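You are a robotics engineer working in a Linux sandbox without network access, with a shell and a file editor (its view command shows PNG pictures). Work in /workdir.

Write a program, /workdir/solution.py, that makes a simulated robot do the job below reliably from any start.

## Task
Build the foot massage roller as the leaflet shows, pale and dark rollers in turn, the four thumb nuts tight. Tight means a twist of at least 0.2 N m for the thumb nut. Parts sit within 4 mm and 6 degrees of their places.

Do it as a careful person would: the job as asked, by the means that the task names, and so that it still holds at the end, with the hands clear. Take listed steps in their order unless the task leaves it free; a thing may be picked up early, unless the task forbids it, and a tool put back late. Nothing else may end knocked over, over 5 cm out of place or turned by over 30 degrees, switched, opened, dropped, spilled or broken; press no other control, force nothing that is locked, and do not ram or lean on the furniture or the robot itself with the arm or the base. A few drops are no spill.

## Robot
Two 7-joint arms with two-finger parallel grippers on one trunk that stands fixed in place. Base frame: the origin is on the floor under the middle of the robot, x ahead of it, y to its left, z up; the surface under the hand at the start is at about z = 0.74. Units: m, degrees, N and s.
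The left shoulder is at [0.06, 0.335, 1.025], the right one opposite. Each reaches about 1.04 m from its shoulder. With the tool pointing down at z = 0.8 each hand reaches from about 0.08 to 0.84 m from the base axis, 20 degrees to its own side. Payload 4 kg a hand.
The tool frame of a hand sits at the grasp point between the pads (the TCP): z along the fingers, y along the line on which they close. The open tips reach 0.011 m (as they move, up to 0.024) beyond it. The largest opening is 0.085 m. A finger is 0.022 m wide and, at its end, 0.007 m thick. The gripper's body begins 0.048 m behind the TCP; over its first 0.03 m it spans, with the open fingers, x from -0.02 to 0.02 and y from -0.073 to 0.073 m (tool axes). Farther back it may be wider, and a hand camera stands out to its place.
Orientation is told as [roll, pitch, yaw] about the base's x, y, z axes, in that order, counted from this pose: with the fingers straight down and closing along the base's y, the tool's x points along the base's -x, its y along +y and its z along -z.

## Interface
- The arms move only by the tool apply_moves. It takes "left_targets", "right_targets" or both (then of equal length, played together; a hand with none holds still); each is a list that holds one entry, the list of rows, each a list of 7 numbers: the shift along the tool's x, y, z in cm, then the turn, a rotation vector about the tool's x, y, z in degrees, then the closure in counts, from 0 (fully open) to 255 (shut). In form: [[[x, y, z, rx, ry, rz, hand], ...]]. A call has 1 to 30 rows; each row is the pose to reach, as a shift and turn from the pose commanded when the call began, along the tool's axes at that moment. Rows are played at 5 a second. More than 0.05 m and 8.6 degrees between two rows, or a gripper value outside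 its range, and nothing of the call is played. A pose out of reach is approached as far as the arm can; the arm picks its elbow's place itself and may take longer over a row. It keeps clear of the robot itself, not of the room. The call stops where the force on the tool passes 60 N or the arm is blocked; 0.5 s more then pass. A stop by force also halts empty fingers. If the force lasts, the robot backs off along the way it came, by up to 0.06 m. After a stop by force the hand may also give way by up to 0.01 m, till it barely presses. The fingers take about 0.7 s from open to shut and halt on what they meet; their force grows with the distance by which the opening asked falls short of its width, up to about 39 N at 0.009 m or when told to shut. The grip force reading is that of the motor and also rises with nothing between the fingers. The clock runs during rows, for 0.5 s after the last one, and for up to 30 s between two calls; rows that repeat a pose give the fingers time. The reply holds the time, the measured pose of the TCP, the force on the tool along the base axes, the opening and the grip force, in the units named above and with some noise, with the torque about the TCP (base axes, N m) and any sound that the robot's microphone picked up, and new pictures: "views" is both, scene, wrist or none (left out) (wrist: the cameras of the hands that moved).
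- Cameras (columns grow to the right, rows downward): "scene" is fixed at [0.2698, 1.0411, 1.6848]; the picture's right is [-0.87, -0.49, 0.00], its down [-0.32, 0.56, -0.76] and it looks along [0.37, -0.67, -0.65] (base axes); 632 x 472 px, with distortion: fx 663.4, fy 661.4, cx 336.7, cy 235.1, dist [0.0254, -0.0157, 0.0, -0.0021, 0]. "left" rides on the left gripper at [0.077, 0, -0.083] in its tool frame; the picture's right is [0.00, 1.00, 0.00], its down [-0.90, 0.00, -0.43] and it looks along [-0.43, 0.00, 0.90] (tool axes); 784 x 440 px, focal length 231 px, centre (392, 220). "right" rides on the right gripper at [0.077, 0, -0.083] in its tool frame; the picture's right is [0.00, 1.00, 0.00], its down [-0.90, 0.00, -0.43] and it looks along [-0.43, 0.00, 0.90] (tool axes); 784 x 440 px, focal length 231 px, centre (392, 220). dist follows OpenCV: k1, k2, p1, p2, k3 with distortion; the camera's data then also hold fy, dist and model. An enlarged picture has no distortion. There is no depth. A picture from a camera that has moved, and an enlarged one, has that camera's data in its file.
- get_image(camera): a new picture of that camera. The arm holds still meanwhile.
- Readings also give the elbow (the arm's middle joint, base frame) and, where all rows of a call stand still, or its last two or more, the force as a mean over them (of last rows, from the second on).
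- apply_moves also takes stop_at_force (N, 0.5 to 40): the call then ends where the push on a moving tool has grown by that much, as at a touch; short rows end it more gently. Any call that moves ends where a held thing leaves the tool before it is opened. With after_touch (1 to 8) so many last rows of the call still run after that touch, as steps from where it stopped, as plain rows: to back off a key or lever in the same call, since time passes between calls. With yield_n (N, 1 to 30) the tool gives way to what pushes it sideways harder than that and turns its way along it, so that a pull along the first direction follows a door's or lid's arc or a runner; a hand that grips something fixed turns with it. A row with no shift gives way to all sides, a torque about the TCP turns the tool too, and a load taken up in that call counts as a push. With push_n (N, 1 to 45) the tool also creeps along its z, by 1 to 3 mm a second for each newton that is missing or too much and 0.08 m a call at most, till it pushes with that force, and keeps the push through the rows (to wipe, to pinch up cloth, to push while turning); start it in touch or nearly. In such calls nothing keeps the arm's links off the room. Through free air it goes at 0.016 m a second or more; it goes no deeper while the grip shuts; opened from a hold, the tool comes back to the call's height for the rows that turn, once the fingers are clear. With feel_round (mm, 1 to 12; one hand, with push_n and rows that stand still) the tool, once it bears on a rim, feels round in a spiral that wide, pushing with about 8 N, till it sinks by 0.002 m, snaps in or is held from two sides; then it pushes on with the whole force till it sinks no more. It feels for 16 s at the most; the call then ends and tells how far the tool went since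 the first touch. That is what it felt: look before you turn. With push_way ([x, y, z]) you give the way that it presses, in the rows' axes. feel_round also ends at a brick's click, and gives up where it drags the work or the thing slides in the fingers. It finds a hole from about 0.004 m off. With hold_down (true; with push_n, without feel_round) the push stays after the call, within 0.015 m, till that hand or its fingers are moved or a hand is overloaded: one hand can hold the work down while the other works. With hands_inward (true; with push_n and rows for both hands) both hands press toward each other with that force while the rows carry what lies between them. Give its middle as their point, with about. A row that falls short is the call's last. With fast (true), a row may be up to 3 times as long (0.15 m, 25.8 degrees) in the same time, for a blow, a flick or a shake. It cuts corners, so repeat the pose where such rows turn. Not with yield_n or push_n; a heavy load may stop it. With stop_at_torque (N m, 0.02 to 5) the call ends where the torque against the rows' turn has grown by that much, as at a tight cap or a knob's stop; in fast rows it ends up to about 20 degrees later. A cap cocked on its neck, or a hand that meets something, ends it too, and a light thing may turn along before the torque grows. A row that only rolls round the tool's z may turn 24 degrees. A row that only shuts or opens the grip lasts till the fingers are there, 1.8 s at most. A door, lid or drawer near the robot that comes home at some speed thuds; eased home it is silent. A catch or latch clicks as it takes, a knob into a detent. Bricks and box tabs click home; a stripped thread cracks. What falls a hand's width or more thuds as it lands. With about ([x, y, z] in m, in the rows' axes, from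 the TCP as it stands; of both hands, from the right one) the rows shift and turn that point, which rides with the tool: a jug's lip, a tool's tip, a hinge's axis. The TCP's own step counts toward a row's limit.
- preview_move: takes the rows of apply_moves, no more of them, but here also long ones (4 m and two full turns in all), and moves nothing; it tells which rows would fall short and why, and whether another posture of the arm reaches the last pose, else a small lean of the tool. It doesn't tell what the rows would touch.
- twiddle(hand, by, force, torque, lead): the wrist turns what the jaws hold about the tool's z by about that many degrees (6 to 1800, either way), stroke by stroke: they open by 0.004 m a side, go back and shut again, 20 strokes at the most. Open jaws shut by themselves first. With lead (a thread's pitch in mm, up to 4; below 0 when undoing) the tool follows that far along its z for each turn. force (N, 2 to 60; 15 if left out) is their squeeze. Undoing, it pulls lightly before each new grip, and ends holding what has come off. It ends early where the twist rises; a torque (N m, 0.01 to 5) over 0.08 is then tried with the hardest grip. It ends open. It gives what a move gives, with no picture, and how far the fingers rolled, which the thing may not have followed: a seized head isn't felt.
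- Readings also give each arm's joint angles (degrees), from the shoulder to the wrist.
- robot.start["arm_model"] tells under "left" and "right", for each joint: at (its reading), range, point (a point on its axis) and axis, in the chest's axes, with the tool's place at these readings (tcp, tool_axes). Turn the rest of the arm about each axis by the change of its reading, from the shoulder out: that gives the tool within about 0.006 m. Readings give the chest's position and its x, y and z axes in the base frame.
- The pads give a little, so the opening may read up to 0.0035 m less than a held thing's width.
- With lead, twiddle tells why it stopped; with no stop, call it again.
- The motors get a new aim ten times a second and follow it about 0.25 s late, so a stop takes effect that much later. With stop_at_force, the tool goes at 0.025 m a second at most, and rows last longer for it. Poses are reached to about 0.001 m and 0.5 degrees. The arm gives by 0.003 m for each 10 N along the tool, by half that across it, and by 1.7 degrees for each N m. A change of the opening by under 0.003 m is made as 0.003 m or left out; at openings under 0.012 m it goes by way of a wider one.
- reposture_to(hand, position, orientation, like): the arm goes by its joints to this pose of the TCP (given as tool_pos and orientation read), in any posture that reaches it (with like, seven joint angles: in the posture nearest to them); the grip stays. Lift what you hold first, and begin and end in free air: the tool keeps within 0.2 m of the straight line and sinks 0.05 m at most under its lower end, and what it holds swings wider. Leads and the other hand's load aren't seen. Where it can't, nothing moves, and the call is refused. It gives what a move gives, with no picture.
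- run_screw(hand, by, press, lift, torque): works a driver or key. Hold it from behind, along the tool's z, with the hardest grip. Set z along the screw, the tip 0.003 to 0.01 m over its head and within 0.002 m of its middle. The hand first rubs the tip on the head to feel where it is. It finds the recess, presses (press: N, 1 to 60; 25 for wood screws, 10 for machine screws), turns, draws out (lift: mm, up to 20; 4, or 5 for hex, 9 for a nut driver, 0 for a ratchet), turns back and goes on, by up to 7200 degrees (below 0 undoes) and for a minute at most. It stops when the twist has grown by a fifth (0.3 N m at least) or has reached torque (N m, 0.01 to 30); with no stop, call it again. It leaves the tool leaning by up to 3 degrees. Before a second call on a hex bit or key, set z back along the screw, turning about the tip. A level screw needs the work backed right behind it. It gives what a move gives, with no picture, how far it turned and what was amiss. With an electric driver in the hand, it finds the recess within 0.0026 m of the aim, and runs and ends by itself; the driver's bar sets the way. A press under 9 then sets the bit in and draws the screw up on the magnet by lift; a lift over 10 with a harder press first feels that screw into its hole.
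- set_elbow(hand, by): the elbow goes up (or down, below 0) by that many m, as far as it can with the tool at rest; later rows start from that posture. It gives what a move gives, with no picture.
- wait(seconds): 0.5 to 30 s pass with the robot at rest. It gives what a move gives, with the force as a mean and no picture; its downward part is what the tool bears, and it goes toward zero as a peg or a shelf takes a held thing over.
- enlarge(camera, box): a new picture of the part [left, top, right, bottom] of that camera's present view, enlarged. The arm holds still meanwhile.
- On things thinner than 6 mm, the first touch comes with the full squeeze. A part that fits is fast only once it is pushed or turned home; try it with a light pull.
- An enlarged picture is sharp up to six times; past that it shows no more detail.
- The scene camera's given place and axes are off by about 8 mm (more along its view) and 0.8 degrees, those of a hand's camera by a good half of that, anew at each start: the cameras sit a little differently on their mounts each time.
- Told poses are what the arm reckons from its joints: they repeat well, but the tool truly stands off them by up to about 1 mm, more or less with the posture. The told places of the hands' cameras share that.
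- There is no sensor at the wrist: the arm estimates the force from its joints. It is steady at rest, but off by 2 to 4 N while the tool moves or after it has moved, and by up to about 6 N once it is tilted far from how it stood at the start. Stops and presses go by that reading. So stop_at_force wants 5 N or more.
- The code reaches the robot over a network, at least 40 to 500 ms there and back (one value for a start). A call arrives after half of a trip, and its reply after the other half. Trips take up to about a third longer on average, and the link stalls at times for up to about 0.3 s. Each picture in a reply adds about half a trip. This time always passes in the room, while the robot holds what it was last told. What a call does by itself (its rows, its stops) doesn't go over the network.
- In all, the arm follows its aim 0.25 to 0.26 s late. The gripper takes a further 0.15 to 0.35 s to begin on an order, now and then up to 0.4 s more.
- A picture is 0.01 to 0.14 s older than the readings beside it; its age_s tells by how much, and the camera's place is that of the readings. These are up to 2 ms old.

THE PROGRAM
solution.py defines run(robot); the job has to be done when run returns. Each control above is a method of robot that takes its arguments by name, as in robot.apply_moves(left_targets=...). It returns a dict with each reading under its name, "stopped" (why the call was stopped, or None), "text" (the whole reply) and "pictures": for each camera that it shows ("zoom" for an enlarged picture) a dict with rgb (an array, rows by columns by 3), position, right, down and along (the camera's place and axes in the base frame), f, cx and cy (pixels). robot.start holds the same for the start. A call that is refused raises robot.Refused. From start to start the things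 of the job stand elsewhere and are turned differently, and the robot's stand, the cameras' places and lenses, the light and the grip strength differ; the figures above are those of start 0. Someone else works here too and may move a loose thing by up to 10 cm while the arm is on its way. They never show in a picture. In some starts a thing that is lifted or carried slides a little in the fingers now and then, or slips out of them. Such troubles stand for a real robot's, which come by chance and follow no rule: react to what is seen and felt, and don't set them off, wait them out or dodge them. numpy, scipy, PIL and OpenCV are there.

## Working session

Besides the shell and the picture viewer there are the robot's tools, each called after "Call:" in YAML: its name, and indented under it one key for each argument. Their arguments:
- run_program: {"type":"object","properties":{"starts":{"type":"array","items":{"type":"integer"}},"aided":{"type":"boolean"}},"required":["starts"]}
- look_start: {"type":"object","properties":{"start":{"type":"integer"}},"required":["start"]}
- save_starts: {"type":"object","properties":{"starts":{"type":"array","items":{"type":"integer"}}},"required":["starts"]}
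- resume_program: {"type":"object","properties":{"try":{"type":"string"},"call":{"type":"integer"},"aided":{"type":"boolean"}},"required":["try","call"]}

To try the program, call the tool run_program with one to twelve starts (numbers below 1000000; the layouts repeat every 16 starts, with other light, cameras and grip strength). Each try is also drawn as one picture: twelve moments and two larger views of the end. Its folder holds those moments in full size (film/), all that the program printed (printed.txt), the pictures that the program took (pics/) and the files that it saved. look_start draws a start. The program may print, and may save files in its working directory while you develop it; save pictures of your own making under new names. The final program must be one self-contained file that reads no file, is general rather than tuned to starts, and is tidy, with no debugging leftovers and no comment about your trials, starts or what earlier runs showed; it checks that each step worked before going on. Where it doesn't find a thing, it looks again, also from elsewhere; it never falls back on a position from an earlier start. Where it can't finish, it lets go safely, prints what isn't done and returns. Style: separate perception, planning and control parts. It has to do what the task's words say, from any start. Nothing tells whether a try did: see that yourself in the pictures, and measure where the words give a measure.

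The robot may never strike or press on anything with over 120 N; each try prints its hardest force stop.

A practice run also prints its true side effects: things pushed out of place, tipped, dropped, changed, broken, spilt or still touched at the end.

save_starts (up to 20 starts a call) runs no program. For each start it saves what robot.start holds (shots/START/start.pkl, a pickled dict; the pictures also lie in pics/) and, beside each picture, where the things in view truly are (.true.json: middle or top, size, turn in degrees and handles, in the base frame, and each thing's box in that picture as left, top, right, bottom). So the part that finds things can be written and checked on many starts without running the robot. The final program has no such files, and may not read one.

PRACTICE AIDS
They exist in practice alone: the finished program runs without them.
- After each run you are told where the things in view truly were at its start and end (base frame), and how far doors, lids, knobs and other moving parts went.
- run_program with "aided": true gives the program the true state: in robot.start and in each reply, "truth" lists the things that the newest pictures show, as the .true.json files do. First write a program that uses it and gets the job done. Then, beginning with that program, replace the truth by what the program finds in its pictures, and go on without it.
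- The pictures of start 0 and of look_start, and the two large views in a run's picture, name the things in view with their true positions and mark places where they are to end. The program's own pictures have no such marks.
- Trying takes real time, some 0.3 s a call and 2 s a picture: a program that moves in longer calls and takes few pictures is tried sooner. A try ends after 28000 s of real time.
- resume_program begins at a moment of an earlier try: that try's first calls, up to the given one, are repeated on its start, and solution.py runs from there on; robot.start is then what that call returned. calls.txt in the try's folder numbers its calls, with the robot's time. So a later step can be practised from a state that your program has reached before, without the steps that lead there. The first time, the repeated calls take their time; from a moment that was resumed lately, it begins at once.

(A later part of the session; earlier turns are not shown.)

```bash
cd /workdir && cat src/e_job.py
```

```text
# --------------------------------------------------------------------------------------
# The job
# --------------------------------------------------------------------------------------

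IN_HAND = np.array([0.001, 0.0005, 0.005, 1e-5, 0.05, 0.005])
ATTEMPTS = 7
TIGHT, NUT_TORQUE, NUT_PITCH, NUT_SINK = 0.2, 0.35, 1.0, 0.0033


class Job:
    """Fills the base's seats in the leaflet's order, checking each and mending what goes wrong."""

    def __init__(self, robot):
        self.robot, self.scene, self.calibrated = robot, Scene(), False
        self.arms = {side: Arm(robot, side) for side in (LEFT, RIGHT)}

    def arm(self, side):
        """The arm of that side, with the other one out of its way."""
        self.arms[-side].go_home()
        return self.arms[side]

    def still_to_do(self):
        return [seat for seat in SEATS if seat not in self.scene.filled]

    # Finding the parts

    def sweep(self, number):
        views = []
        for side in self.arms:
            arm = self.arm(side)
            arm.opening = WIDE
            seen = [arm.look_from(pose) for pose in survey_poses(side, number)]
            if arm.camera.table is None:
                arm.camera.table = table_colour(seen)
            views += seen
        return views

    def calibrate(self, views):
        """Finds the base, and from views of it the error of both cameras."""
        scene = self.scene
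        for guess in candidates("base", views, scene.MIDDLE, scene.EXTENT)[:1]:
            for side in (RIGHT, LEFT):
                arm = self.arm(side)
                own = [view for view in views if view.camera is arm.camera]
                own += [arm.look_from(pose) for pose in calibration_poses(side, guess)]
                fit([guess], own, search=0.016, calibrate=True)
                arm.camera.margin = 0.002
                fit([guess], own, search=0.004, calibrate=True)
                if support(guess, own) < 0.6:
                    arm.camera.error = np.zeros(6)
                    return False
            return True
        return False

    def survey(self):
        """Looks for all parts, sweeping the table from up to three lines of sight."""
        scene, all_views = self.scene, []
        for number in range(3):
            views = self.sweep(number)
            self.calibrated = self.calibrated or self.calibrate(views)
            if not self.calibrated:
                continue
            scene.find_base(views, scene.MIDDLE, scene.EXTENT)
            scene.review(views, [] if all_views else list(scene.loose))
            scene.take_stock(views, scene.MIDDLE, scene.EXTENT)
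            all_views += views
            if scene.base and not scene.missing():
                break
        if not scene.base:
            raise Setback("the base is not to be found")
        scene.map_ground(all_views)

    def look_around(self, place):
        """Checks the parts near a place, and looks for the missing ones there."""
        scene, radius = self.scene, np.array([0.2, 0.2])
        arm = self.arm(LEFT if place[1] > 0 else RIGHT)
        arm.opening = WIDE
        views = [arm.look_from(viewpoint(np.clip(place[0] + dx, 0.56, 0.78), place[1] + dy * arm.side, 0.29, 180 * arm.side))
                 for dx, dy in ((0.0, -0.09), (-0.07, 0.0), (0.03, 0.0), (0.0, 0.09))]
        if scene.base.distance(place) < 0.08:
            scene.find_base(views, scene.base.centre[:2], radius)
        scene.review(views, [part for part in scene.loose if part.distance(place) < 0.12])
        scene.take_stock(views, place[:2], radius)

    def recover(self, setback):
        """Empties the hands and brings what is known of the table up to date."""
        for arm in self.arms.values():
            self.empty_hand(arm)
        if setback.place is not None:
            self.look_around(setback.place)
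        if setback.place is None or self.scene.missing():
            self.survey()

    def empty_hand(self, arm):
        if arm.held:
            arm.rise()
            self.put_down(arm, arm.side)
        elif arm.opening == SHUT:
            arm.set_fingers(arm.gap + 0.010)
        arm.rise()

    # Taking and moving loose parts

    def confirm(self, arm, part, search=0.006):
        """Makes sure from the arm's last picture that a part lies where it was, and refines its place."""
        view, others = arm.view(), self.scene.things()
        if in_sight(part, view, others) and not track(part, [view], others, search=search):
            raise Setback(f"the {part.kind} part is not where it was", part.centre)
        if part.kind == "nut" and part.foot < TABLE + 0.005 and in_sight(part, view, others):
            before = replace(part)
            tell_posture(part, [view], others)
            if part.posture != before.posture or (not part.round and part.axes[:, 0] @ before.axes[:, 0] < 0.7):
                raise Setback("the nut lies otherwise than it seemed", part.centre)

    def pick(self, part, grasp):
        """Comes down on a part in stages, looking at each, and grips it."""
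        arm = self.arm(grasp.side)
        arm.opening = grasp.opening(part)
        arm.travel(grasp.pose(part).at_height(max(TRAVEL, part.top + 0.05)), look=True)
        self.confirm(arm, part)
        arm.move(grasp.pose(part).shifted((2 * part.half[2] + 0.006) * UP), look=True, shift=0.02)
        self.confirm(arm, part)
        if arm.descend(grasp.pose(part), 12, look=True):
            raise Setback(f"the fingers met something at the {part.kind} part", part.centre)
        self.confirm(arm, part, 0.003)
        arm.settle(grasp.pose(part))
        arm.set_fingers(SHUT, look=True)
        if abs(arm.gap - grasp.width(part)) > 0.003:
            raise Setback(f"the fingers did not shut on the {part.kind} part", part.centre)
        forward = ahead(arm.pose.yaw)
        if part.round:
            part.axes = spin(arm.pose.yaw + 180)
        elif part.kind != "nut" and part.axes[:, 0] @ forward < 0:
            part.axes = part.axes @ spin(180)
        track(part, [arm.view()], self.scene.things(), search=0.002)
        self.scene.loose.remove(part)
        arm.load, arm.held_width = part, grasp.width(part)

    def check_load(self, arm):
        """Sees from the arm's last picture how the held part has slid."""
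        load, view = arm.load, arm.view()
        if track(load, [view], (), IN_HAND, 0.005) and picture_shift(arm.load, load, view) > 1.5:
            arm.load = load

    def carry(self, arm, target, yaw, foot):
        """Lifts the held part, and brings it over a target with its foot at some height or more."""
        end = arm.pose_to_put(target, yaw, foot - target.foot)
        height = max(end.point[2], self.scene.carrying_height(arm.pose, end, arm.held))
        arm.move(arm.pose.at_height(max(height, arm.pose.point[2])), shift=0.02)
        arm.move(end.at_height(height), look=True)

    def place_to_lay(self, arm, taker, kept_free):
        """The nearest free spot where an arm can lay its load for a hand to take it, and the arm's yaw for that."""
        for spot, grasp in self.scene.free_spots(arm.load, taker, kept_free):
            if spot.posture != UPRIGHT:
                facing = arm.side * (arm.load.yaw + 180 - arm.pose.yaw)
                yaw = arm.side * (90 if LEAST_YAW < (90 + facing) % 360 < MOST_YAW else 230)
            else:
                yaw = grasp.yaw * taker * arm.side if spot.round else 180 * arm.side
            pose = arm.pose_to_put(spot, yaw)
            if pose.within_reach(arm.side) and clearance(pose, arm.gap + 0.010, self.scene.obstacles()) > 0.001:
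                return spot, yaw
        raise Setback("there is no free place on the table")

    def put_down(self, arm, taker, kept_free=(), turned=False):
        """Lays the held part on the table; a nut may be turned towards upright by a quarter as well."""
        spot, yaw = self.place_to_lay(arm, taker, kept_free)
        self.carry(arm, spot, yaw, TABLE)
        self.check_load(arm)
        if spot.kind == "nut":
            spot = lying("nut", *spot.centre[:2], arm.load.yaw, posture=spot.posture - turned)
        if turned:
            arm.move(arm.pose_to_put(spot, yaw, 0.015))
        arm.descend(arm.pose_to_put(spot, yaw, -0.001), 9)
        arm.let_go(0.010)
        self.scene.loose.append(spot)

    def relocate(self, part, side, kept_free=()):
        """Moves a part to a free place where a hand can take it, or a nut one step nearer to lying upright."""
        tumbled = part.posture != UPRIGHT
        for proper, mover in product((True, False), (side, -side)):
            if grasp := grasp_for(part, mover, self.scene.obstacles(), proper):
                self.pick(part, grasp)
                return self.put_down(self.arms[mover], mover if tumbled else side, kept_free, turned=proper and tumbled)
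        raise Setback(f"the {part.kind} part cannot be taken where it lies")

    def fetch(self, seat):
        """Takes a part for a seat: the nearest that lies well, else one that is moved first."""
        scene = self.scene
        goal = seat.part_on(scene.base).centre
        for _ in range(6):
            parts = sorted((part for part in scene.loose if part.kind == seat.kind),
                           key=lambda part: np.linalg.norm(part.centre - goal) - 10 * (part.foot > TABLE + 0.012))
            if not parts:
                break
            for part in parts:
                level = part.posture == UPRIGHT and (part.tilt < 4 or part.kind != "nut")
                if level and (grasp := grasp_for(part, seat.side, scene.obstacles(), True)):
                    return self.pick(part, grasp)
            self.relocate(parts[0], seat.side)
        raise Setback(f"no {seat.kind} part is at hand")

    # Bringing the base within reach

    def draw_base(self, goal):
        """Pinches the two near studs and slides the base to a goal."""
        base, arms = self.scene.base, list(self.arms.values())
        for height in (TRAVEL, STUD_TIP + 0.032):
            for arm in arms:
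                arm.opening = 0.04
                arm.move(drawing_pose(base, arm.side).at_height(height), look=True)
                self.confirm(arm, base)
        for arm in arms:
            if arm.descend(drawing_pose(base, arm.side), 12):
                raise Setback("the fingers met something at a stud", base.centre)
        for arm in arms:
            arm.opening = SHUT
        move_together(arms, [[arm.pose] * 5 for arm in arms])
        if not all(0.003 < arm.gap < 0.009 for arm in arms):
            raise Setback("the fingers did not shut on the studs", base.centre)
        path = base_path(base, goal, 20)
        move_together(arms, [[drawing_pose(step, arm.side) for step in path] for arm in arms])
        self.scene.base = goal
        for arm in arms:
            arm.opening = 0.03
        move_together(arms, [[arm.pose] * 3 for arm in arms])
        for arm in arms:
            arm.move(arm.pose.at_height(TRAVEL + 0.02), look=True)
        self.confirm(arms[-1], goal)

    def bring_base_near(self):
        scene = self.scene
        if seats_within_reach(scene.base):
            return
        goal = scene.base_goal()
        while nut := scene.nut_in_the_way(goal):
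            self.relocate(nut, LEFT if nut.centre[1] > goal.centre[1] else RIGHT, base_path(scene.base, goal))
        for arm in self.arms.values():
            arm.go_home()
        self.draw_base(goal)

    # Filling the seats

    def seated(self, seat, views):
        """The part that the views show in a seat, if it sits well there; else None."""
        part = seat.part_on(self.scene.base)
        others = [thing for thing in self.scene.things() if thing.kind != part.kind or not thing.overlaps(part)]
        return part if track(part, views, others, SEATED, 0.004) and seat.has_seated(part, self.scene.base) else None

    def inspect(self, arm, seat):
        """Views over a seat with the empty hand, from which the base's place is refined."""
        base, outward = self.scene.base, np.sign([seat.x, seat.y, 1.0])
        if seat.kind in BEAMS:
            shifts = [[-0.12, 0.02 * outward[1], 0.0], [-0.08, -0.09 * outward[1], 0.0], [0.0, 0.02 * outward[1], -0.01]]
        elif seat.kind in ROLLERS:
            shifts = [[0.0, -0.11, 0.02], [0.0, 0.0, 0.0]]
        else:
            shifts = [[0.09 * outward[0], -0.03, 0.0], [0.0, 0.0, -0.01]]
        pose = seat.hand_pose(base).at_height(TRAVEL + 0.01)
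        arm.opening = 0.06
        views = [arm.look_from(pose.shifted(base.axes @ shift)) for shift in shifts]
        if not track(base, views, self.scene.things() + [seat.part_on(base)]):
            raise Setback("the base is not where it was", base.centre)
        return views

    def aim(self, arm, seat):
        """Where a seat's part has to go, as the arm that will set it sees it."""
        scene = self.scene
        views = self.inspect(arm, seat)
        target = seat.part_on(scene.base)
        if seat.kind in ROLLERS:
            bars = [self.seated(bar, views) for bar in SEATS if bar.kind == "bar"]
            if all(bars):
                middle = (bars[0].centre + bars[1].centre) / 2
                target.centre = target.centre + (middle - scene.base.centre) * [1, 1, 0]
        return target

    def base_stays(self, arm):
        """Makes sure from the arm's last picture that the base has not moved since it was aimed at."""
        base = replace(self.scene.base)
        others = self.scene.things()[1:] + [arm.load]
        view = arm.view()
        if in_sight(base, view, others) and not (
                track(base, [view], others, RESTING, 0.003) and np.linalg.norm(base.centre - self.scene.base.centre) < 0.002):
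            raise Setback("the base has moved", base.centre)

    def set_beam(self, arm, target, yaw):
        """Threads a bar or rail onto two studs and takes it down to its seat."""
        self.carry(arm, target, yaw, STUD_TIP + 0.02)
        self.base_stays(arm)
        self.check_load(arm)
        over = STUD_TIP + 0.005 - target.foot
        arm.move(arm.pose_to_put(target, yaw, over), look=True, shift=0.01)
        self.check_load(arm)
        arm.settle(arm.pose_to_put(target, yaw, over))
        arm.descend(arm.pose_to_put(target, yaw, -0.003), 9)
        for radius in (0.001, 0.0015, 0.002, 0.003):
            height = arm.load.centre[2] - target.centre[2]
            if height < 0.002 or (height < 0.006 and radius > 0.0015):
                break
            arm.work_in(arm.pose_to_put(target, yaw, height), 6, radius, 0.5)
        if arm.load.centre[2] > target.centre[2] + 0.012:
            raise Setback(f"the {target.kind} does not go down on the studs", target.centre)
        arm.let_go(0.008)

    def set_roller(self, arm, target, yaw):
        """Lowers a roller between the bars until its axle lies in the notches."""
        self.carry(arm, target, yaw, STUD_TIP + 0.01)
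        self.base_stays(arm)
        self.check_load(arm)
        arm.move(arm.pose_to_put(target, yaw, 0.026), shift=0.01)
        arm.settle(arm.pose_to_put(target, yaw, 0.026))
        arm.descend(arm.pose_to_put(target, yaw, -0.003), 7)
        for radius in (0.002, 0.003):
            if arm.load.centre[2] < target.centre[2] + 0.008:
                break
            arm.work_in(arm.pose, 5, radius, 0.0)
        if arm.load.centre[2] > target.centre[2] + 0.012:
            raise Setback("the roller does not go down into its notches", target.centre)
        arm.let_go(0.010)

    def set_nut(self, arm, target, yaw):
        """Puts a nut on its stud's tip, so that it sinks onto the thread."""
        for place in self.scene.way_inboard(arm.load, arm.side):
            if arm.pose_to_put(place, arm.pose.yaw).within_reach(arm.side):
                self.carry(arm, place, arm.pose.yaw, TABLE)
        self.carry(arm, target, yaw, STUD_TIP + 0.025)
        self.base_stays(arm)
        self.check_load(arm)
        if arm.load.tilt > 4 or arm.held.centre[2] > 0.0235 or np.hypot(*arm.held.centre[:2]) > 0.0015:
            raise Setback("the nut has slid in the fingers", target.centre)
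        on_tip = STUD_TIP - target.foot
        arm.move(arm.pose_to_put(target, yaw, on_tip + 0.004), shift=0.01)
        arm.settle(arm.pose_to_put(target, yaw, on_tip + 0.004))
        arm.descend(arm.pose_to_put(target, yaw, on_tip - NUT_SINK - 0.003), 6, look=True)
        self.check_load(arm)
        if arm.load.foot > STUD_TIP - 0.002:
            arm.play([arm.pose] * 2, True, push_n=6, feel_round=3)
            self.check_load(arm)
        if arm.load.foot > STUD_TIP - 0.002:
            raise Setback("the nut does not find its stud", target.centre)

    def bring(self, arm, seat):
        """Fetches a part and sets it into a seat. A nut is left in the fingers."""
        target = self.aim(arm, seat)
        self.fetch(seat)
        set_part = self.set_beam if seat.kind in BEAMS else self.set_roller if seat.kind in ROLLERS else self.set_nut
        set_part(arm, target, seat.hand_yaw(self.scene.base))
        self.scene.loose.append(target)
        return target

    def tighten(self, arm, seat):
        """Runs a nut down its stud until two trials show that it bears a twist that counts as tight."""
        if not arm.held:
            self.inspect(arm, seat)
        pose = seat.hand_pose(self.scene.base).shifted(0.0015 * UP)
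        if not arm.held:
            arm.opening = 0.04
            arm.move(pose.at_height(TRAVEL - 0.01))
            if arm.descend(pose, 12):
                raise Setback("the fingers met something at the nut", pose.point)
        signs = []
        for _ in range(7):
            signs.append(arm.run_down(1080, NUT_TORQUE, NUT_PITCH))
            arm.move(replace(pose, point=arm.pose.point).at_height(pose.point[2]))
            signs.append(arm.wring() > TIGHT)
            if sum(signs[-4:]) >= 2:
                return
        raise Setback(f"the {seat.name} does not come tight", pose.point)

    def fill(self, seat):
        """Brings a part unless the seat has taken one already, twists a nut tight, and checks the outcome."""
        scene, arm = self.scene, self.arm(seat.side)
        part = scene.part_in(seat)
        seen_seated = part and seat.has_seated(part, scene.base)
        part = part or self.bring(arm, seat)
        if seat.kind == "nut":
            self.tighten(arm, seat)
        if not seen_seated and not self.seated(seat, self.inspect(arm, seat)):
            raise Setback(f"the {seat.name} does not sit in its place", part.centre)
        scene.loose.remove(part)
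        scene.filled.append(seat)

    def build(self):
        for arm in self.arms.values():
            arm.get_ready()
        self.survey()
        setback, failures = None, 0
        while self.still_to_do() and failures < ATTEMPTS:
            try:
                if setback:
                    self.recover(setback)
                self.bring_base_near()
                self.fill(self.still_to_do()[0])
                setback, failures = None, 0
            except (Setback, self.robot.Refused) as trouble:
                setback, failures = trouble if isinstance(trouble, Setback) else Setback(trouble), failures + 1
                print(f"{self.still_to_do()[0].name}: {trouble}")

    def retire(self):
        for arm in self.arms.values():
            for step in (self.empty_hand, Arm.go_home):
                with suppress(Setback, self.robot.Refused):
                    step(arm)


def run(robot):
    job = Job(robot)
    try:
        job.build()
    except (Setback, robot.Refused) as trouble:
        print(f"Stopped: {trouble}")
    job.retire()
    left_over = [seat.name for seat in job.still_to_do()]
    print(f"Not done: {', '.join(left_over)}." if left_over else "The foot massage roller is built.")
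```

```bash
cd /workdir && cat src/c_plan.py
```

```text
# --------------------------------------------------------------------------------------
# Planning
# --------------------------------------------------------------------------------------

LEFT, RIGHT = 1, -1
SHOULDER = np.array([0.06, 0.335, 1.025])
UPPER_ARM, FOREARM, WRIST_TO_TCP = 0.421, 0.314, 0.3095
WRIST_REACH, LEAST_BEND = 0.722, 11.0
CAMERA_PLACE = np.array([0.077, 0.0, -0.083])
FINGERS_DOWN = np.diag([-1.0, 1.0, -1.0])
TRAVEL = 0.865
LOOK_DOWN = 25.0
LEAST_YAW, MOST_YAW = 40.0, 240.0
SQUARE = -90.0
TURNED_PITCH = 68.0


class Setback(Exception):
    """A step did not go as planned; place tells where to look."""

    def __init__(self, what, place=None):
        super().__init__(what)
        self.place = place


@dataclass(frozen=True, eq=False)
class Pose:
    """A pose of a TCP. The fingers lean by the pitch towards 'ahead', the side that bears the camera."""

    point: np.ndarray
    yaw: float
    pitch: float

    @property
    def axes(self):
        return Rotation.from_euler("yz", [self.pitch, self.yaw], degrees=True).as_matrix() @ FINGERS_DOWN

    def shifted(self, by):
        return replace(self, point=self.point + by)

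    def at_height(self, z):
        return self.shifted((z - self.point[2]) * UP)

    def towards(self, other, share):
        return Pose(*(a + share * (b - a) for a, b in (
            (self.point, other.point), (self.yaw, other.yaw), (self.pitch, other.pitch))))

    def wrist(self, side):
        """Where the wrist is, as seen from the shoulder."""
        return self.point - WRIST_TO_TCP * self.axes[:, 2] - SHOULDER * [1, side, 1]

    def bend(self, side):
        """By how much the hand is bent down from the forearm. Near 0 the wrist may flip over."""
        wrist = self.wrist(side)
        span, fingers = np.linalg.norm(wrist), self.axes[:, 2]
        slope = np.arccos((span ** 2 + FOREARM ** 2 - UPPER_ARM ** 2) / (2 * span * FOREARM)) - np.arcsin(wrist[2] / span)
        return np.degrees(np.arctan2(-fingers[2], fingers[:2] @ unit(wrist[:2])) - slope)

    def within_reach(self, side):
        raised = self.at_height(TRAVEL)
        return (max(np.linalg.norm(pose.wrist(side)) for pose in (self, raised)) < WRIST_REACH
                and raised.bend(side) > LEAST_BEND)


def ahead(yaw):
    return -spin(yaw)[:, 0]


def pose_of(point, axes, near_yaw):
    yaw = near_yaw + wrap(np.degrees(np.arctan2(-axes[0, 1], axes[1, 1])) - near_yaw)
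    return Pose(point, yaw, np.degrees(np.arctan2(axes[:, 2] @ ahead(yaw), -axes[2, 2])))


def home_pose(side):
    return Pose(np.array([0.48, 0.45 * side, 1.0]), 140.0 * side, 10.0)


def viewpoint(x, y, height, yaw, pitch=LOOK_DOWN):
    """The pose that puts a hand's camera so high over a point of the table."""
    pose = Pose(np.array([x, y, TABLE + height]), yaw, pitch)
    return pose.shifted(-pose.axes @ CAMERA_PLACE)


def survey_poses(side, sweep):
    """A row of views over one half of the table; each sweep looks from elsewhere."""
    x, height, first = ((0.70, 0.32, 0.47), (0.61, 0.28, 0.54), (0.77, 0.30, 0.42))[sweep]
    return [viewpoint(x, side * y, height, 180 * side) for y in np.linspace(first, 0.04, 4)]


def calibration_poses(side, base):
    """Views of the base with the hand turned and leant in many ways."""
    x, y, _ = base.centre
    poses = [viewpoint(x + dx, y + side * dy, height, side * yaw, pitch) for yaw, pitch, dx, dy, height in (
        (180, 25, -0.10, 0.06, 0.24), (135, 25, -0.12, 0.10, 0.24), (90, 25, -0.08, 0.12, 0.24),
        (100, 0, -0.12, 0.20, 0.22), (50, 0, -0.19, 0.16, 0.22), (5, 0, -0.22, 0.10, 0.22))]
    return [pose for pose in poses if pose.within_reach(side)]


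@dataclass(frozen=True)
class Grip:
    """How a kind of part is held: the hand's pitch, the fingers' height over its foot, the TCP's offset along it."""

    pitch: float
    rise: float
    offset: float
    width: float


GRIPS = {
    "bar": Grip(LOOK_DOWN, 0.006, 0.0, 0.022),
    "rail": Grip(LOOK_DOWN, 0.002, 0.022, 0.022),
    "pale": Grip(LOOK_DOWN, 0.007, -0.005, 0.028),
    "dark": Grip(LOOK_DOWN, 0.007, -0.005, 0.028),
    "nut": Grip(0.0, 0.003, 0.0, 0.0255),
}
TURNING_GRIPS = {ON_RIM: Grip(0.0, 0.003, 0.005, 0.0255), ON_HEAD: Grip(-15.0, 0.002, 0.003, 0.0255)}


def grip_for(part):
    return TURNING_GRIPS.get(part.posture, GRIPS[part.kind])


@dataclass(frozen=True)
class Grasp:
    """One way to take a part."""

    side: int
    yaw: float
    pitch: float
    shift: float = 0.0
    spare: float = 0.014

    def width(self, part):
        """How wide a part is between the fingers; a nut on its rim may be taken by its faces."""
        by_faces = part.posture == ON_RIM and abs(part.axes[:, 0] @ ahead(self.yaw)) < 0.7
        return 2 * part.half[0] if by_faces else GRIPS[part.kind].width

    def opening(self, part):
        return self.width(part) + self.spare

    def pose(self, part):
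        grip = grip_for(part)
        along = grip.offset + self.shift - 0.0003 * (self.pitch - grip.pitch)
        yaw = self.yaw if part.round else self.yaw + wrap(part.yaw - self.yaw, 90)
        way = ahead(yaw) if part.kind == "nut" else np.sign(part.axes[:, 0] @ ahead(yaw)) * part.axes[:, 0]
        lean = np.radians(self.pitch)
        height = grip.rise - part.half[2] + 0.024 * np.cos(lean) + 0.011 * np.sin(lean)
        return Pose(part.centre + along * way + height * UP, yaw, self.pitch)


@dataclass(frozen=True)
class Seat:
    """A place on the base for one part, with the hand that fills it and that hand's yaw when the base is square."""

    name: str
    kind: str
    x: float
    y: float
    z: float
    side: int
    yaw: float

    def hand_yaw(self, base):
        return self.side * self.yaw + base.yaw - SQUARE

    def part_on(self, base):
        x, y, _ = base.to_world([self.x, self.y, 0.0])
        return Part(self.kind, np.array([x, y, self.z]), spin(self.hand_yaw(base) + 180))

    def has_seated(self, part, base):
        """Whether a part lies all the way down in this seat."""
        wanted = self.part_on(base)
        return (part.kind == self.kind and np.linalg.norm(part.centre - wanted.centre) < 0.0035
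                and abs(part.top - wanted.top) < 0.004 and (self.kind == "nut" or abs(wrap(part.yaw - wanted.yaw, 180)) < 4))

    def has_taken(self, part, base):
        """Whether a part is seated here, or is a nut that is on this stud at any height."""
        return self.has_seated(part, base) or (
            part.kind == self.kind == "nut" and self.part_on(base).distance(part.centre) < -0.005)

    def hand_pose(self, base):
        return Grasp(self.side, self.hand_yaw(base), GRIPS[self.kind].pitch).pose(self.part_on(base))


ROWS = (("far", STUD_Y), ("near", -STUD_Y))
SEATS = (
    *(Seat(f"{row} bar", "bar", 0.0, y, 0.773, LEFT, 90) for row, y in ROWS),
    *(Seat(f"pale roller in notch {i + 1}", "pale", NOTCHES[i], 0.0, 0.782, RIGHT, 180) for i in (0, 2, 4)),
    *(Seat(f"dark roller in notch {i + 1}", "dark", NOTCHES[i], 0.0, 0.782, RIGHT, 180) for i in (1, 3)),
    *(Seat(f"{row} rail", "rail", 0.0, y, 0.794, LEFT, 90) for row, y in ROWS),
    *(Seat(f"{row} {end} nut", "nut", -side * STUD_X, y, 0.807, side, 90)
      for end, side in (("left", LEFT), ("right", RIGHT)) for row, y in ROWS),
)


def studs_on(base):
    return [Part("stud", base.to_world([x, y, STUD_TIP - HALF["stud"][2] - base.centre[2]]), base.axes)
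            for x, y in product((-STUD_X, STUD_X), (-STUD_Y, STUD_Y))]


def seats_within_reach(base):
    return abs(base.yaw - SQUARE) < 12 and all(seat.hand_pose(base).within_reach(seat.side) for seat in SEATS)


def drawing_pose(base, side):
    """The pose in which a hand pinches the near stud on its side."""
    x, y, _ = base.to_world([-side * STUD_X, -STUD_Y, 0.0])
    return Pose(np.array([x, y, STUD_TIP - 0.010]), 180 * side + base.yaw - SQUARE, LOOK_DOWN)


def base_path(base, goal, count=8):
    return [lying("base", *place) for place in np.linspace(
        (*base.centre[:2], base.yaw), (*goal.centre[:2], goal.yaw), count)]


@cache
def hand_cloud(opening):
    """Points all over the gripper, the wrist behind it and its camera, in tool axes."""
    wrist = np.array([[sx * 0.046, sy * 0.046, z] for z in (-0.10, -0.26) for sx, sy in product((-1, 1), repeat=2)])
    camera = np.array([[x, y, z] for z in (-0.065, -0.11) for x, y in product((0.04, 0.095), (-0.05, 0.05))])
    shares = np.linspace(0, 1, 5)[:, None, None]
    faces = [block[:4] + shares * (block[4:] - block[:4]) for block in [*gripper_blocks(opening), wrist, camera]]
    return np.vstack([(face + np.roll(face, step, 1)) / 2 for face in faces for step in (0, 1, 2)]).reshape(-1, 3)


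def clearance(pose, opening, obstacles):
    """How far the hand stays from the obstacles when it comes straight down to a pose."""
    cloud = hand_cloud(opening) @ pose.axes.T + pose.point
    return min(np.maximum(thing.distance(cloud), cloud[:, 2] - thing.top).min() for thing in obstacles)


def grasp_for(part, side, obstacles, proper):
    """The best way for a hand to take a part, or None.

    A proper grasp is one from which the part can be seated, or a nut turned towards upright.
    """
    grip = grip_for(part)
    if part.round:
        yaws = np.arange(45.0, 226.0, 15.0)
    else:
        period = (360 if proper else 90) if part.posture == ON_RIM else 180
        yaws = [yaw for yaw in np.arange((side * part.yaw + 180) % period, MOST_YAW, period) if yaw >= LEAST_YAW]
    pitches = (grip.pitch,) if proper else (0.0, LOOK_DOWN, 40.0)
    shifts = (0.0, -0.025, 0.025, -0.075, 0.075, -0.11) if part.kind in BEAMS and not proper else (0.0,)
    obstacles = [thing for thing in obstacles if thing is not part]
    best, best_merit = None, -np.inf
    for yaw, pitch, shift, spare in product(yaws, pitches, shifts, (0.014, 0.008)):
        grasp = Grasp(side, side * yaw, pitch, shift, spare)
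        pose = grasp.pose(part)
        if not pose.within_reach(side):
            continue
        room = clearance(pose, grasp.opening(part), obstacles)
        merit = min(room, 0.008) + 0.6 * spare - 0.03 * abs(shift) - 1e-4 * abs(pitch - grip.pitch) - 1e-5 * abs(yaw - 120)
        if room > 0.001 and merit > best_merit:
            best, best_merit = grasp, merit
    return best


def turning_pose(spot, side):
    """About the pose in which a hand lays a nut down on a spot, turned by a quarter."""
    return Pose(np.array([*spot.centre[:2], TABLE + 0.02]), 90.0 * side, TURNED_PITCH)


class Scene:
    """What is known of the table: the base, the seats filled, the loose parts and the open ground."""

    MIDDLE, EXTENT, CELL = np.array([0.72, 0.03]), np.array([0.26, 0.62]), 0.005

    def __init__(self):
        self.base, self.filled, self.loose, self.cradles, self.room = None, [], [], [], None

    def built(self):
        return [self.base] + [seat.part_on(self.base) for seat in self.filled] if self.base else []

    def things(self):
        return self.built() + self.loose + self.cradles

    def obstacles(self):
        return self.things() + studs_on(self.base)

    def missing(self):
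        """The kinds of which not all parts are accounted for."""
        kinds = [thing.kind for thing in self.things()]
        return [kind for kind, count in KIT.items() if kinds.count(kind) < count]

    def part_in(self, seat):
        return next((part for part in self.loose if seat.has_taken(part, self.base)), None)

    def find_base(self, views, middle, radius):
        """Follows the base, with all that is built on it, to where the views show it."""
        if self.base and track(self.base, nearest(views, self.base), self.things(), search=0.010):
            return
        yaw = self.base.yaw if self.base else SQUARE
        for guess in candidates("base", views, middle, radius, look="assembly" if self.filled else None):
            base = lying("base", *guess.centre[:2], yaw + wrap(guess.yaw - yaw, 180))
            if track(base, nearest(views, base), [seat.part_on(base) for seat in self.filled], search=0.010):
                self.base = base
                return

    def review(self, views, parts):
        """Forgets those of the parts that the views do not show any more, and refines the places of the others."""
        for part in parts:
            if part.kind == "nut" and part.foot < TABLE + 0.005:
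                tell_posture(part, nearest(views, part), self.things())
            doubt = LYING if part.top < TABLE + 0.037 and part.tilt < 1 else ANYHOW
            if not track(part, nearest(views, part), self.things(), doubt):
                self.loose.remove(part)

    def take_stock(self, views, middle, radius):
        """Adds the missing parts that the views show within a radius."""
        for kind in self.missing():
            for part in discover(kind, views, middle, radius, self.things):
                self.loose.append(part)
                if kind not in self.missing():
                    break

    def map_ground(self, views):
        """Notes the rest under the rollers, and how far each place lies from the table's edges and strange things."""
        if not self.cradles:
            self.cradles = [lying("cradle", *part.centre[:2], part.yaw) for part in self.loose
                            if part.kind in ROLLERS and part.foot > TABLE + CRADLE_LIFT / 2]
        grid = floor_plan(self.MIDDLE, self.EXTENT, self.CELL, TABLE)
        ground = bare_table(views, grid)
        for thing in self.things():
            ground |= thing.distance(grid) < 0.015
        ground = cv2.morphologyEx(ground.astype(np.uint8), cv2.MORPH_CLOSE, np.ones((5, 5)))
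        self.room = self.CELL * cv2.distanceTransform(np.pad(ground, 1), cv2.DIST_L2, 5)[1:-1, 1:-1]

    def ground_under(self, part):
        cells = np.rint((part.rim()[:, :2] - self.MIDDLE + self.EXTENT) / self.CELL).astype(int)
        return self.room[tuple(np.clip(cells, 0, np.array(self.room.shape) - 1).T)].min()

    def base_goal(self):
        """The nearest place for the base with all seats in reach and with room on the way there."""
        fixed = [thing for thing in self.loose + self.cradles if thing.kind != "nut"]

        def cost(goal):
            way = min(step.spacing(thing) for step in base_path(self.base, goal, 4)[1:] for thing in fixed) if fixed else 1
            there = min([goal.spacing(thing) for thing in fixed] + [self.ground_under(goal)])
            return (np.linalg.norm(goal.centre - self.base.centre) - 2 * goal.centre[0]
                    + 20 * max(0.008 - way, 0) + 3 * max(0.03 - there, 0))

        goals = [lying("base", x, y, SQUARE) for x, y in product((0.64, 0.65, 0.66), np.arange(-0.08, 0.1, 0.01))]
        return min((goal for goal in goals if seats_within_reach(replace(goal, centre=goal.centre + 0.004 * X))), key=cost)

    def nut_in_the_way(self, goal):
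        """The nearest nut that the base would meet on its way, or that could not be taken from beside it."""
        nuts = [part for part in self.loose if part.kind == "nut"
                and (goal.spacing(part) < 0.015 or min(step.spacing(part) for step in base_path(self.base, goal)[1:]) < 0.008)]
        return min(nuts, key=lambda nut: nut.centre[0], default=None)

    def free_spots(self, part, side, kept_free):
        """Yields places on the table, nearest first, where a part can lie, each with a hand's proper grasp there.

        A nut that is not upright needs room to be turned, and to roll.
        """
        others = [thing for thing in self.obstacles() if thing is not part] + list(kept_free)
        grid = floor_plan(self.MIDDLE, self.EXTENT, 0.01, TABLE).reshape(-1, 3)
        room = 0.02 if part.posture == UPRIGHT else 0.055
        grid = grid[np.min([thing.distance(grid) for thing in others], 0) > part.half[1] + room]
        for x, y, _ in grid[np.argsort(np.linalg.norm(grid - part.centre, axis=1))]:
            spot = lying(part.kind, x, y, 0.0, posture=part.posture)
            turn = turning_pose(spot, side)
            if (self.ground_under(spot) > room - 0.002 and min(spot.spacing(thing) for thing in others) > 0.02
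                    and (part.posture == UPRIGHT or (turn.within_reach(side) and clearance(turn, 0.04, others) > 0.01))
                    and (grasp := grasp_for(spot, side, others, True))):
                yield spot, grasp

    def way_inboard(self, nut, side):
        """Places by which a nut gets from the table's edge to beside an end of the base, with no need to go high."""
        if self.ground_under(nut) > 0.08:
            return []
        along, across, _ = self.base.to_local(nut.centre)
        end = -side * max(-side * along, HALF["base"][0] + 0.05)
        return [lying("nut", *self.base.to_world([end, y, 0.0])[:2], nut.yaw) for y in (across, -0.025)]

    def carrying_height(self, start, end, load):
        """The least height of the TCP at which the hand and its load (in tool axes) pass over all between two poses."""
        underside = load.rim() - load.half[2] * load.axes[:, 2]
        cloud = np.vstack([hand_cloud(0.03), underside, load.centre])
        poses = [start.towards(end, share) for share in np.linspace(0, 1, 40)]
        swept = np.vstack([cloud @ pose.axes.T + pose.point * [1, 1, 0] for pose in poses])
        tops = [thing.top - swept[thing.distance(swept) < 0.008, 2].min(initial=1.0) for thing in self.obstacles()]
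        return max(tops + [TABLE - swept[:, 2].min()]) + (0.012 if load.kind == "nut" else 0.020)
```

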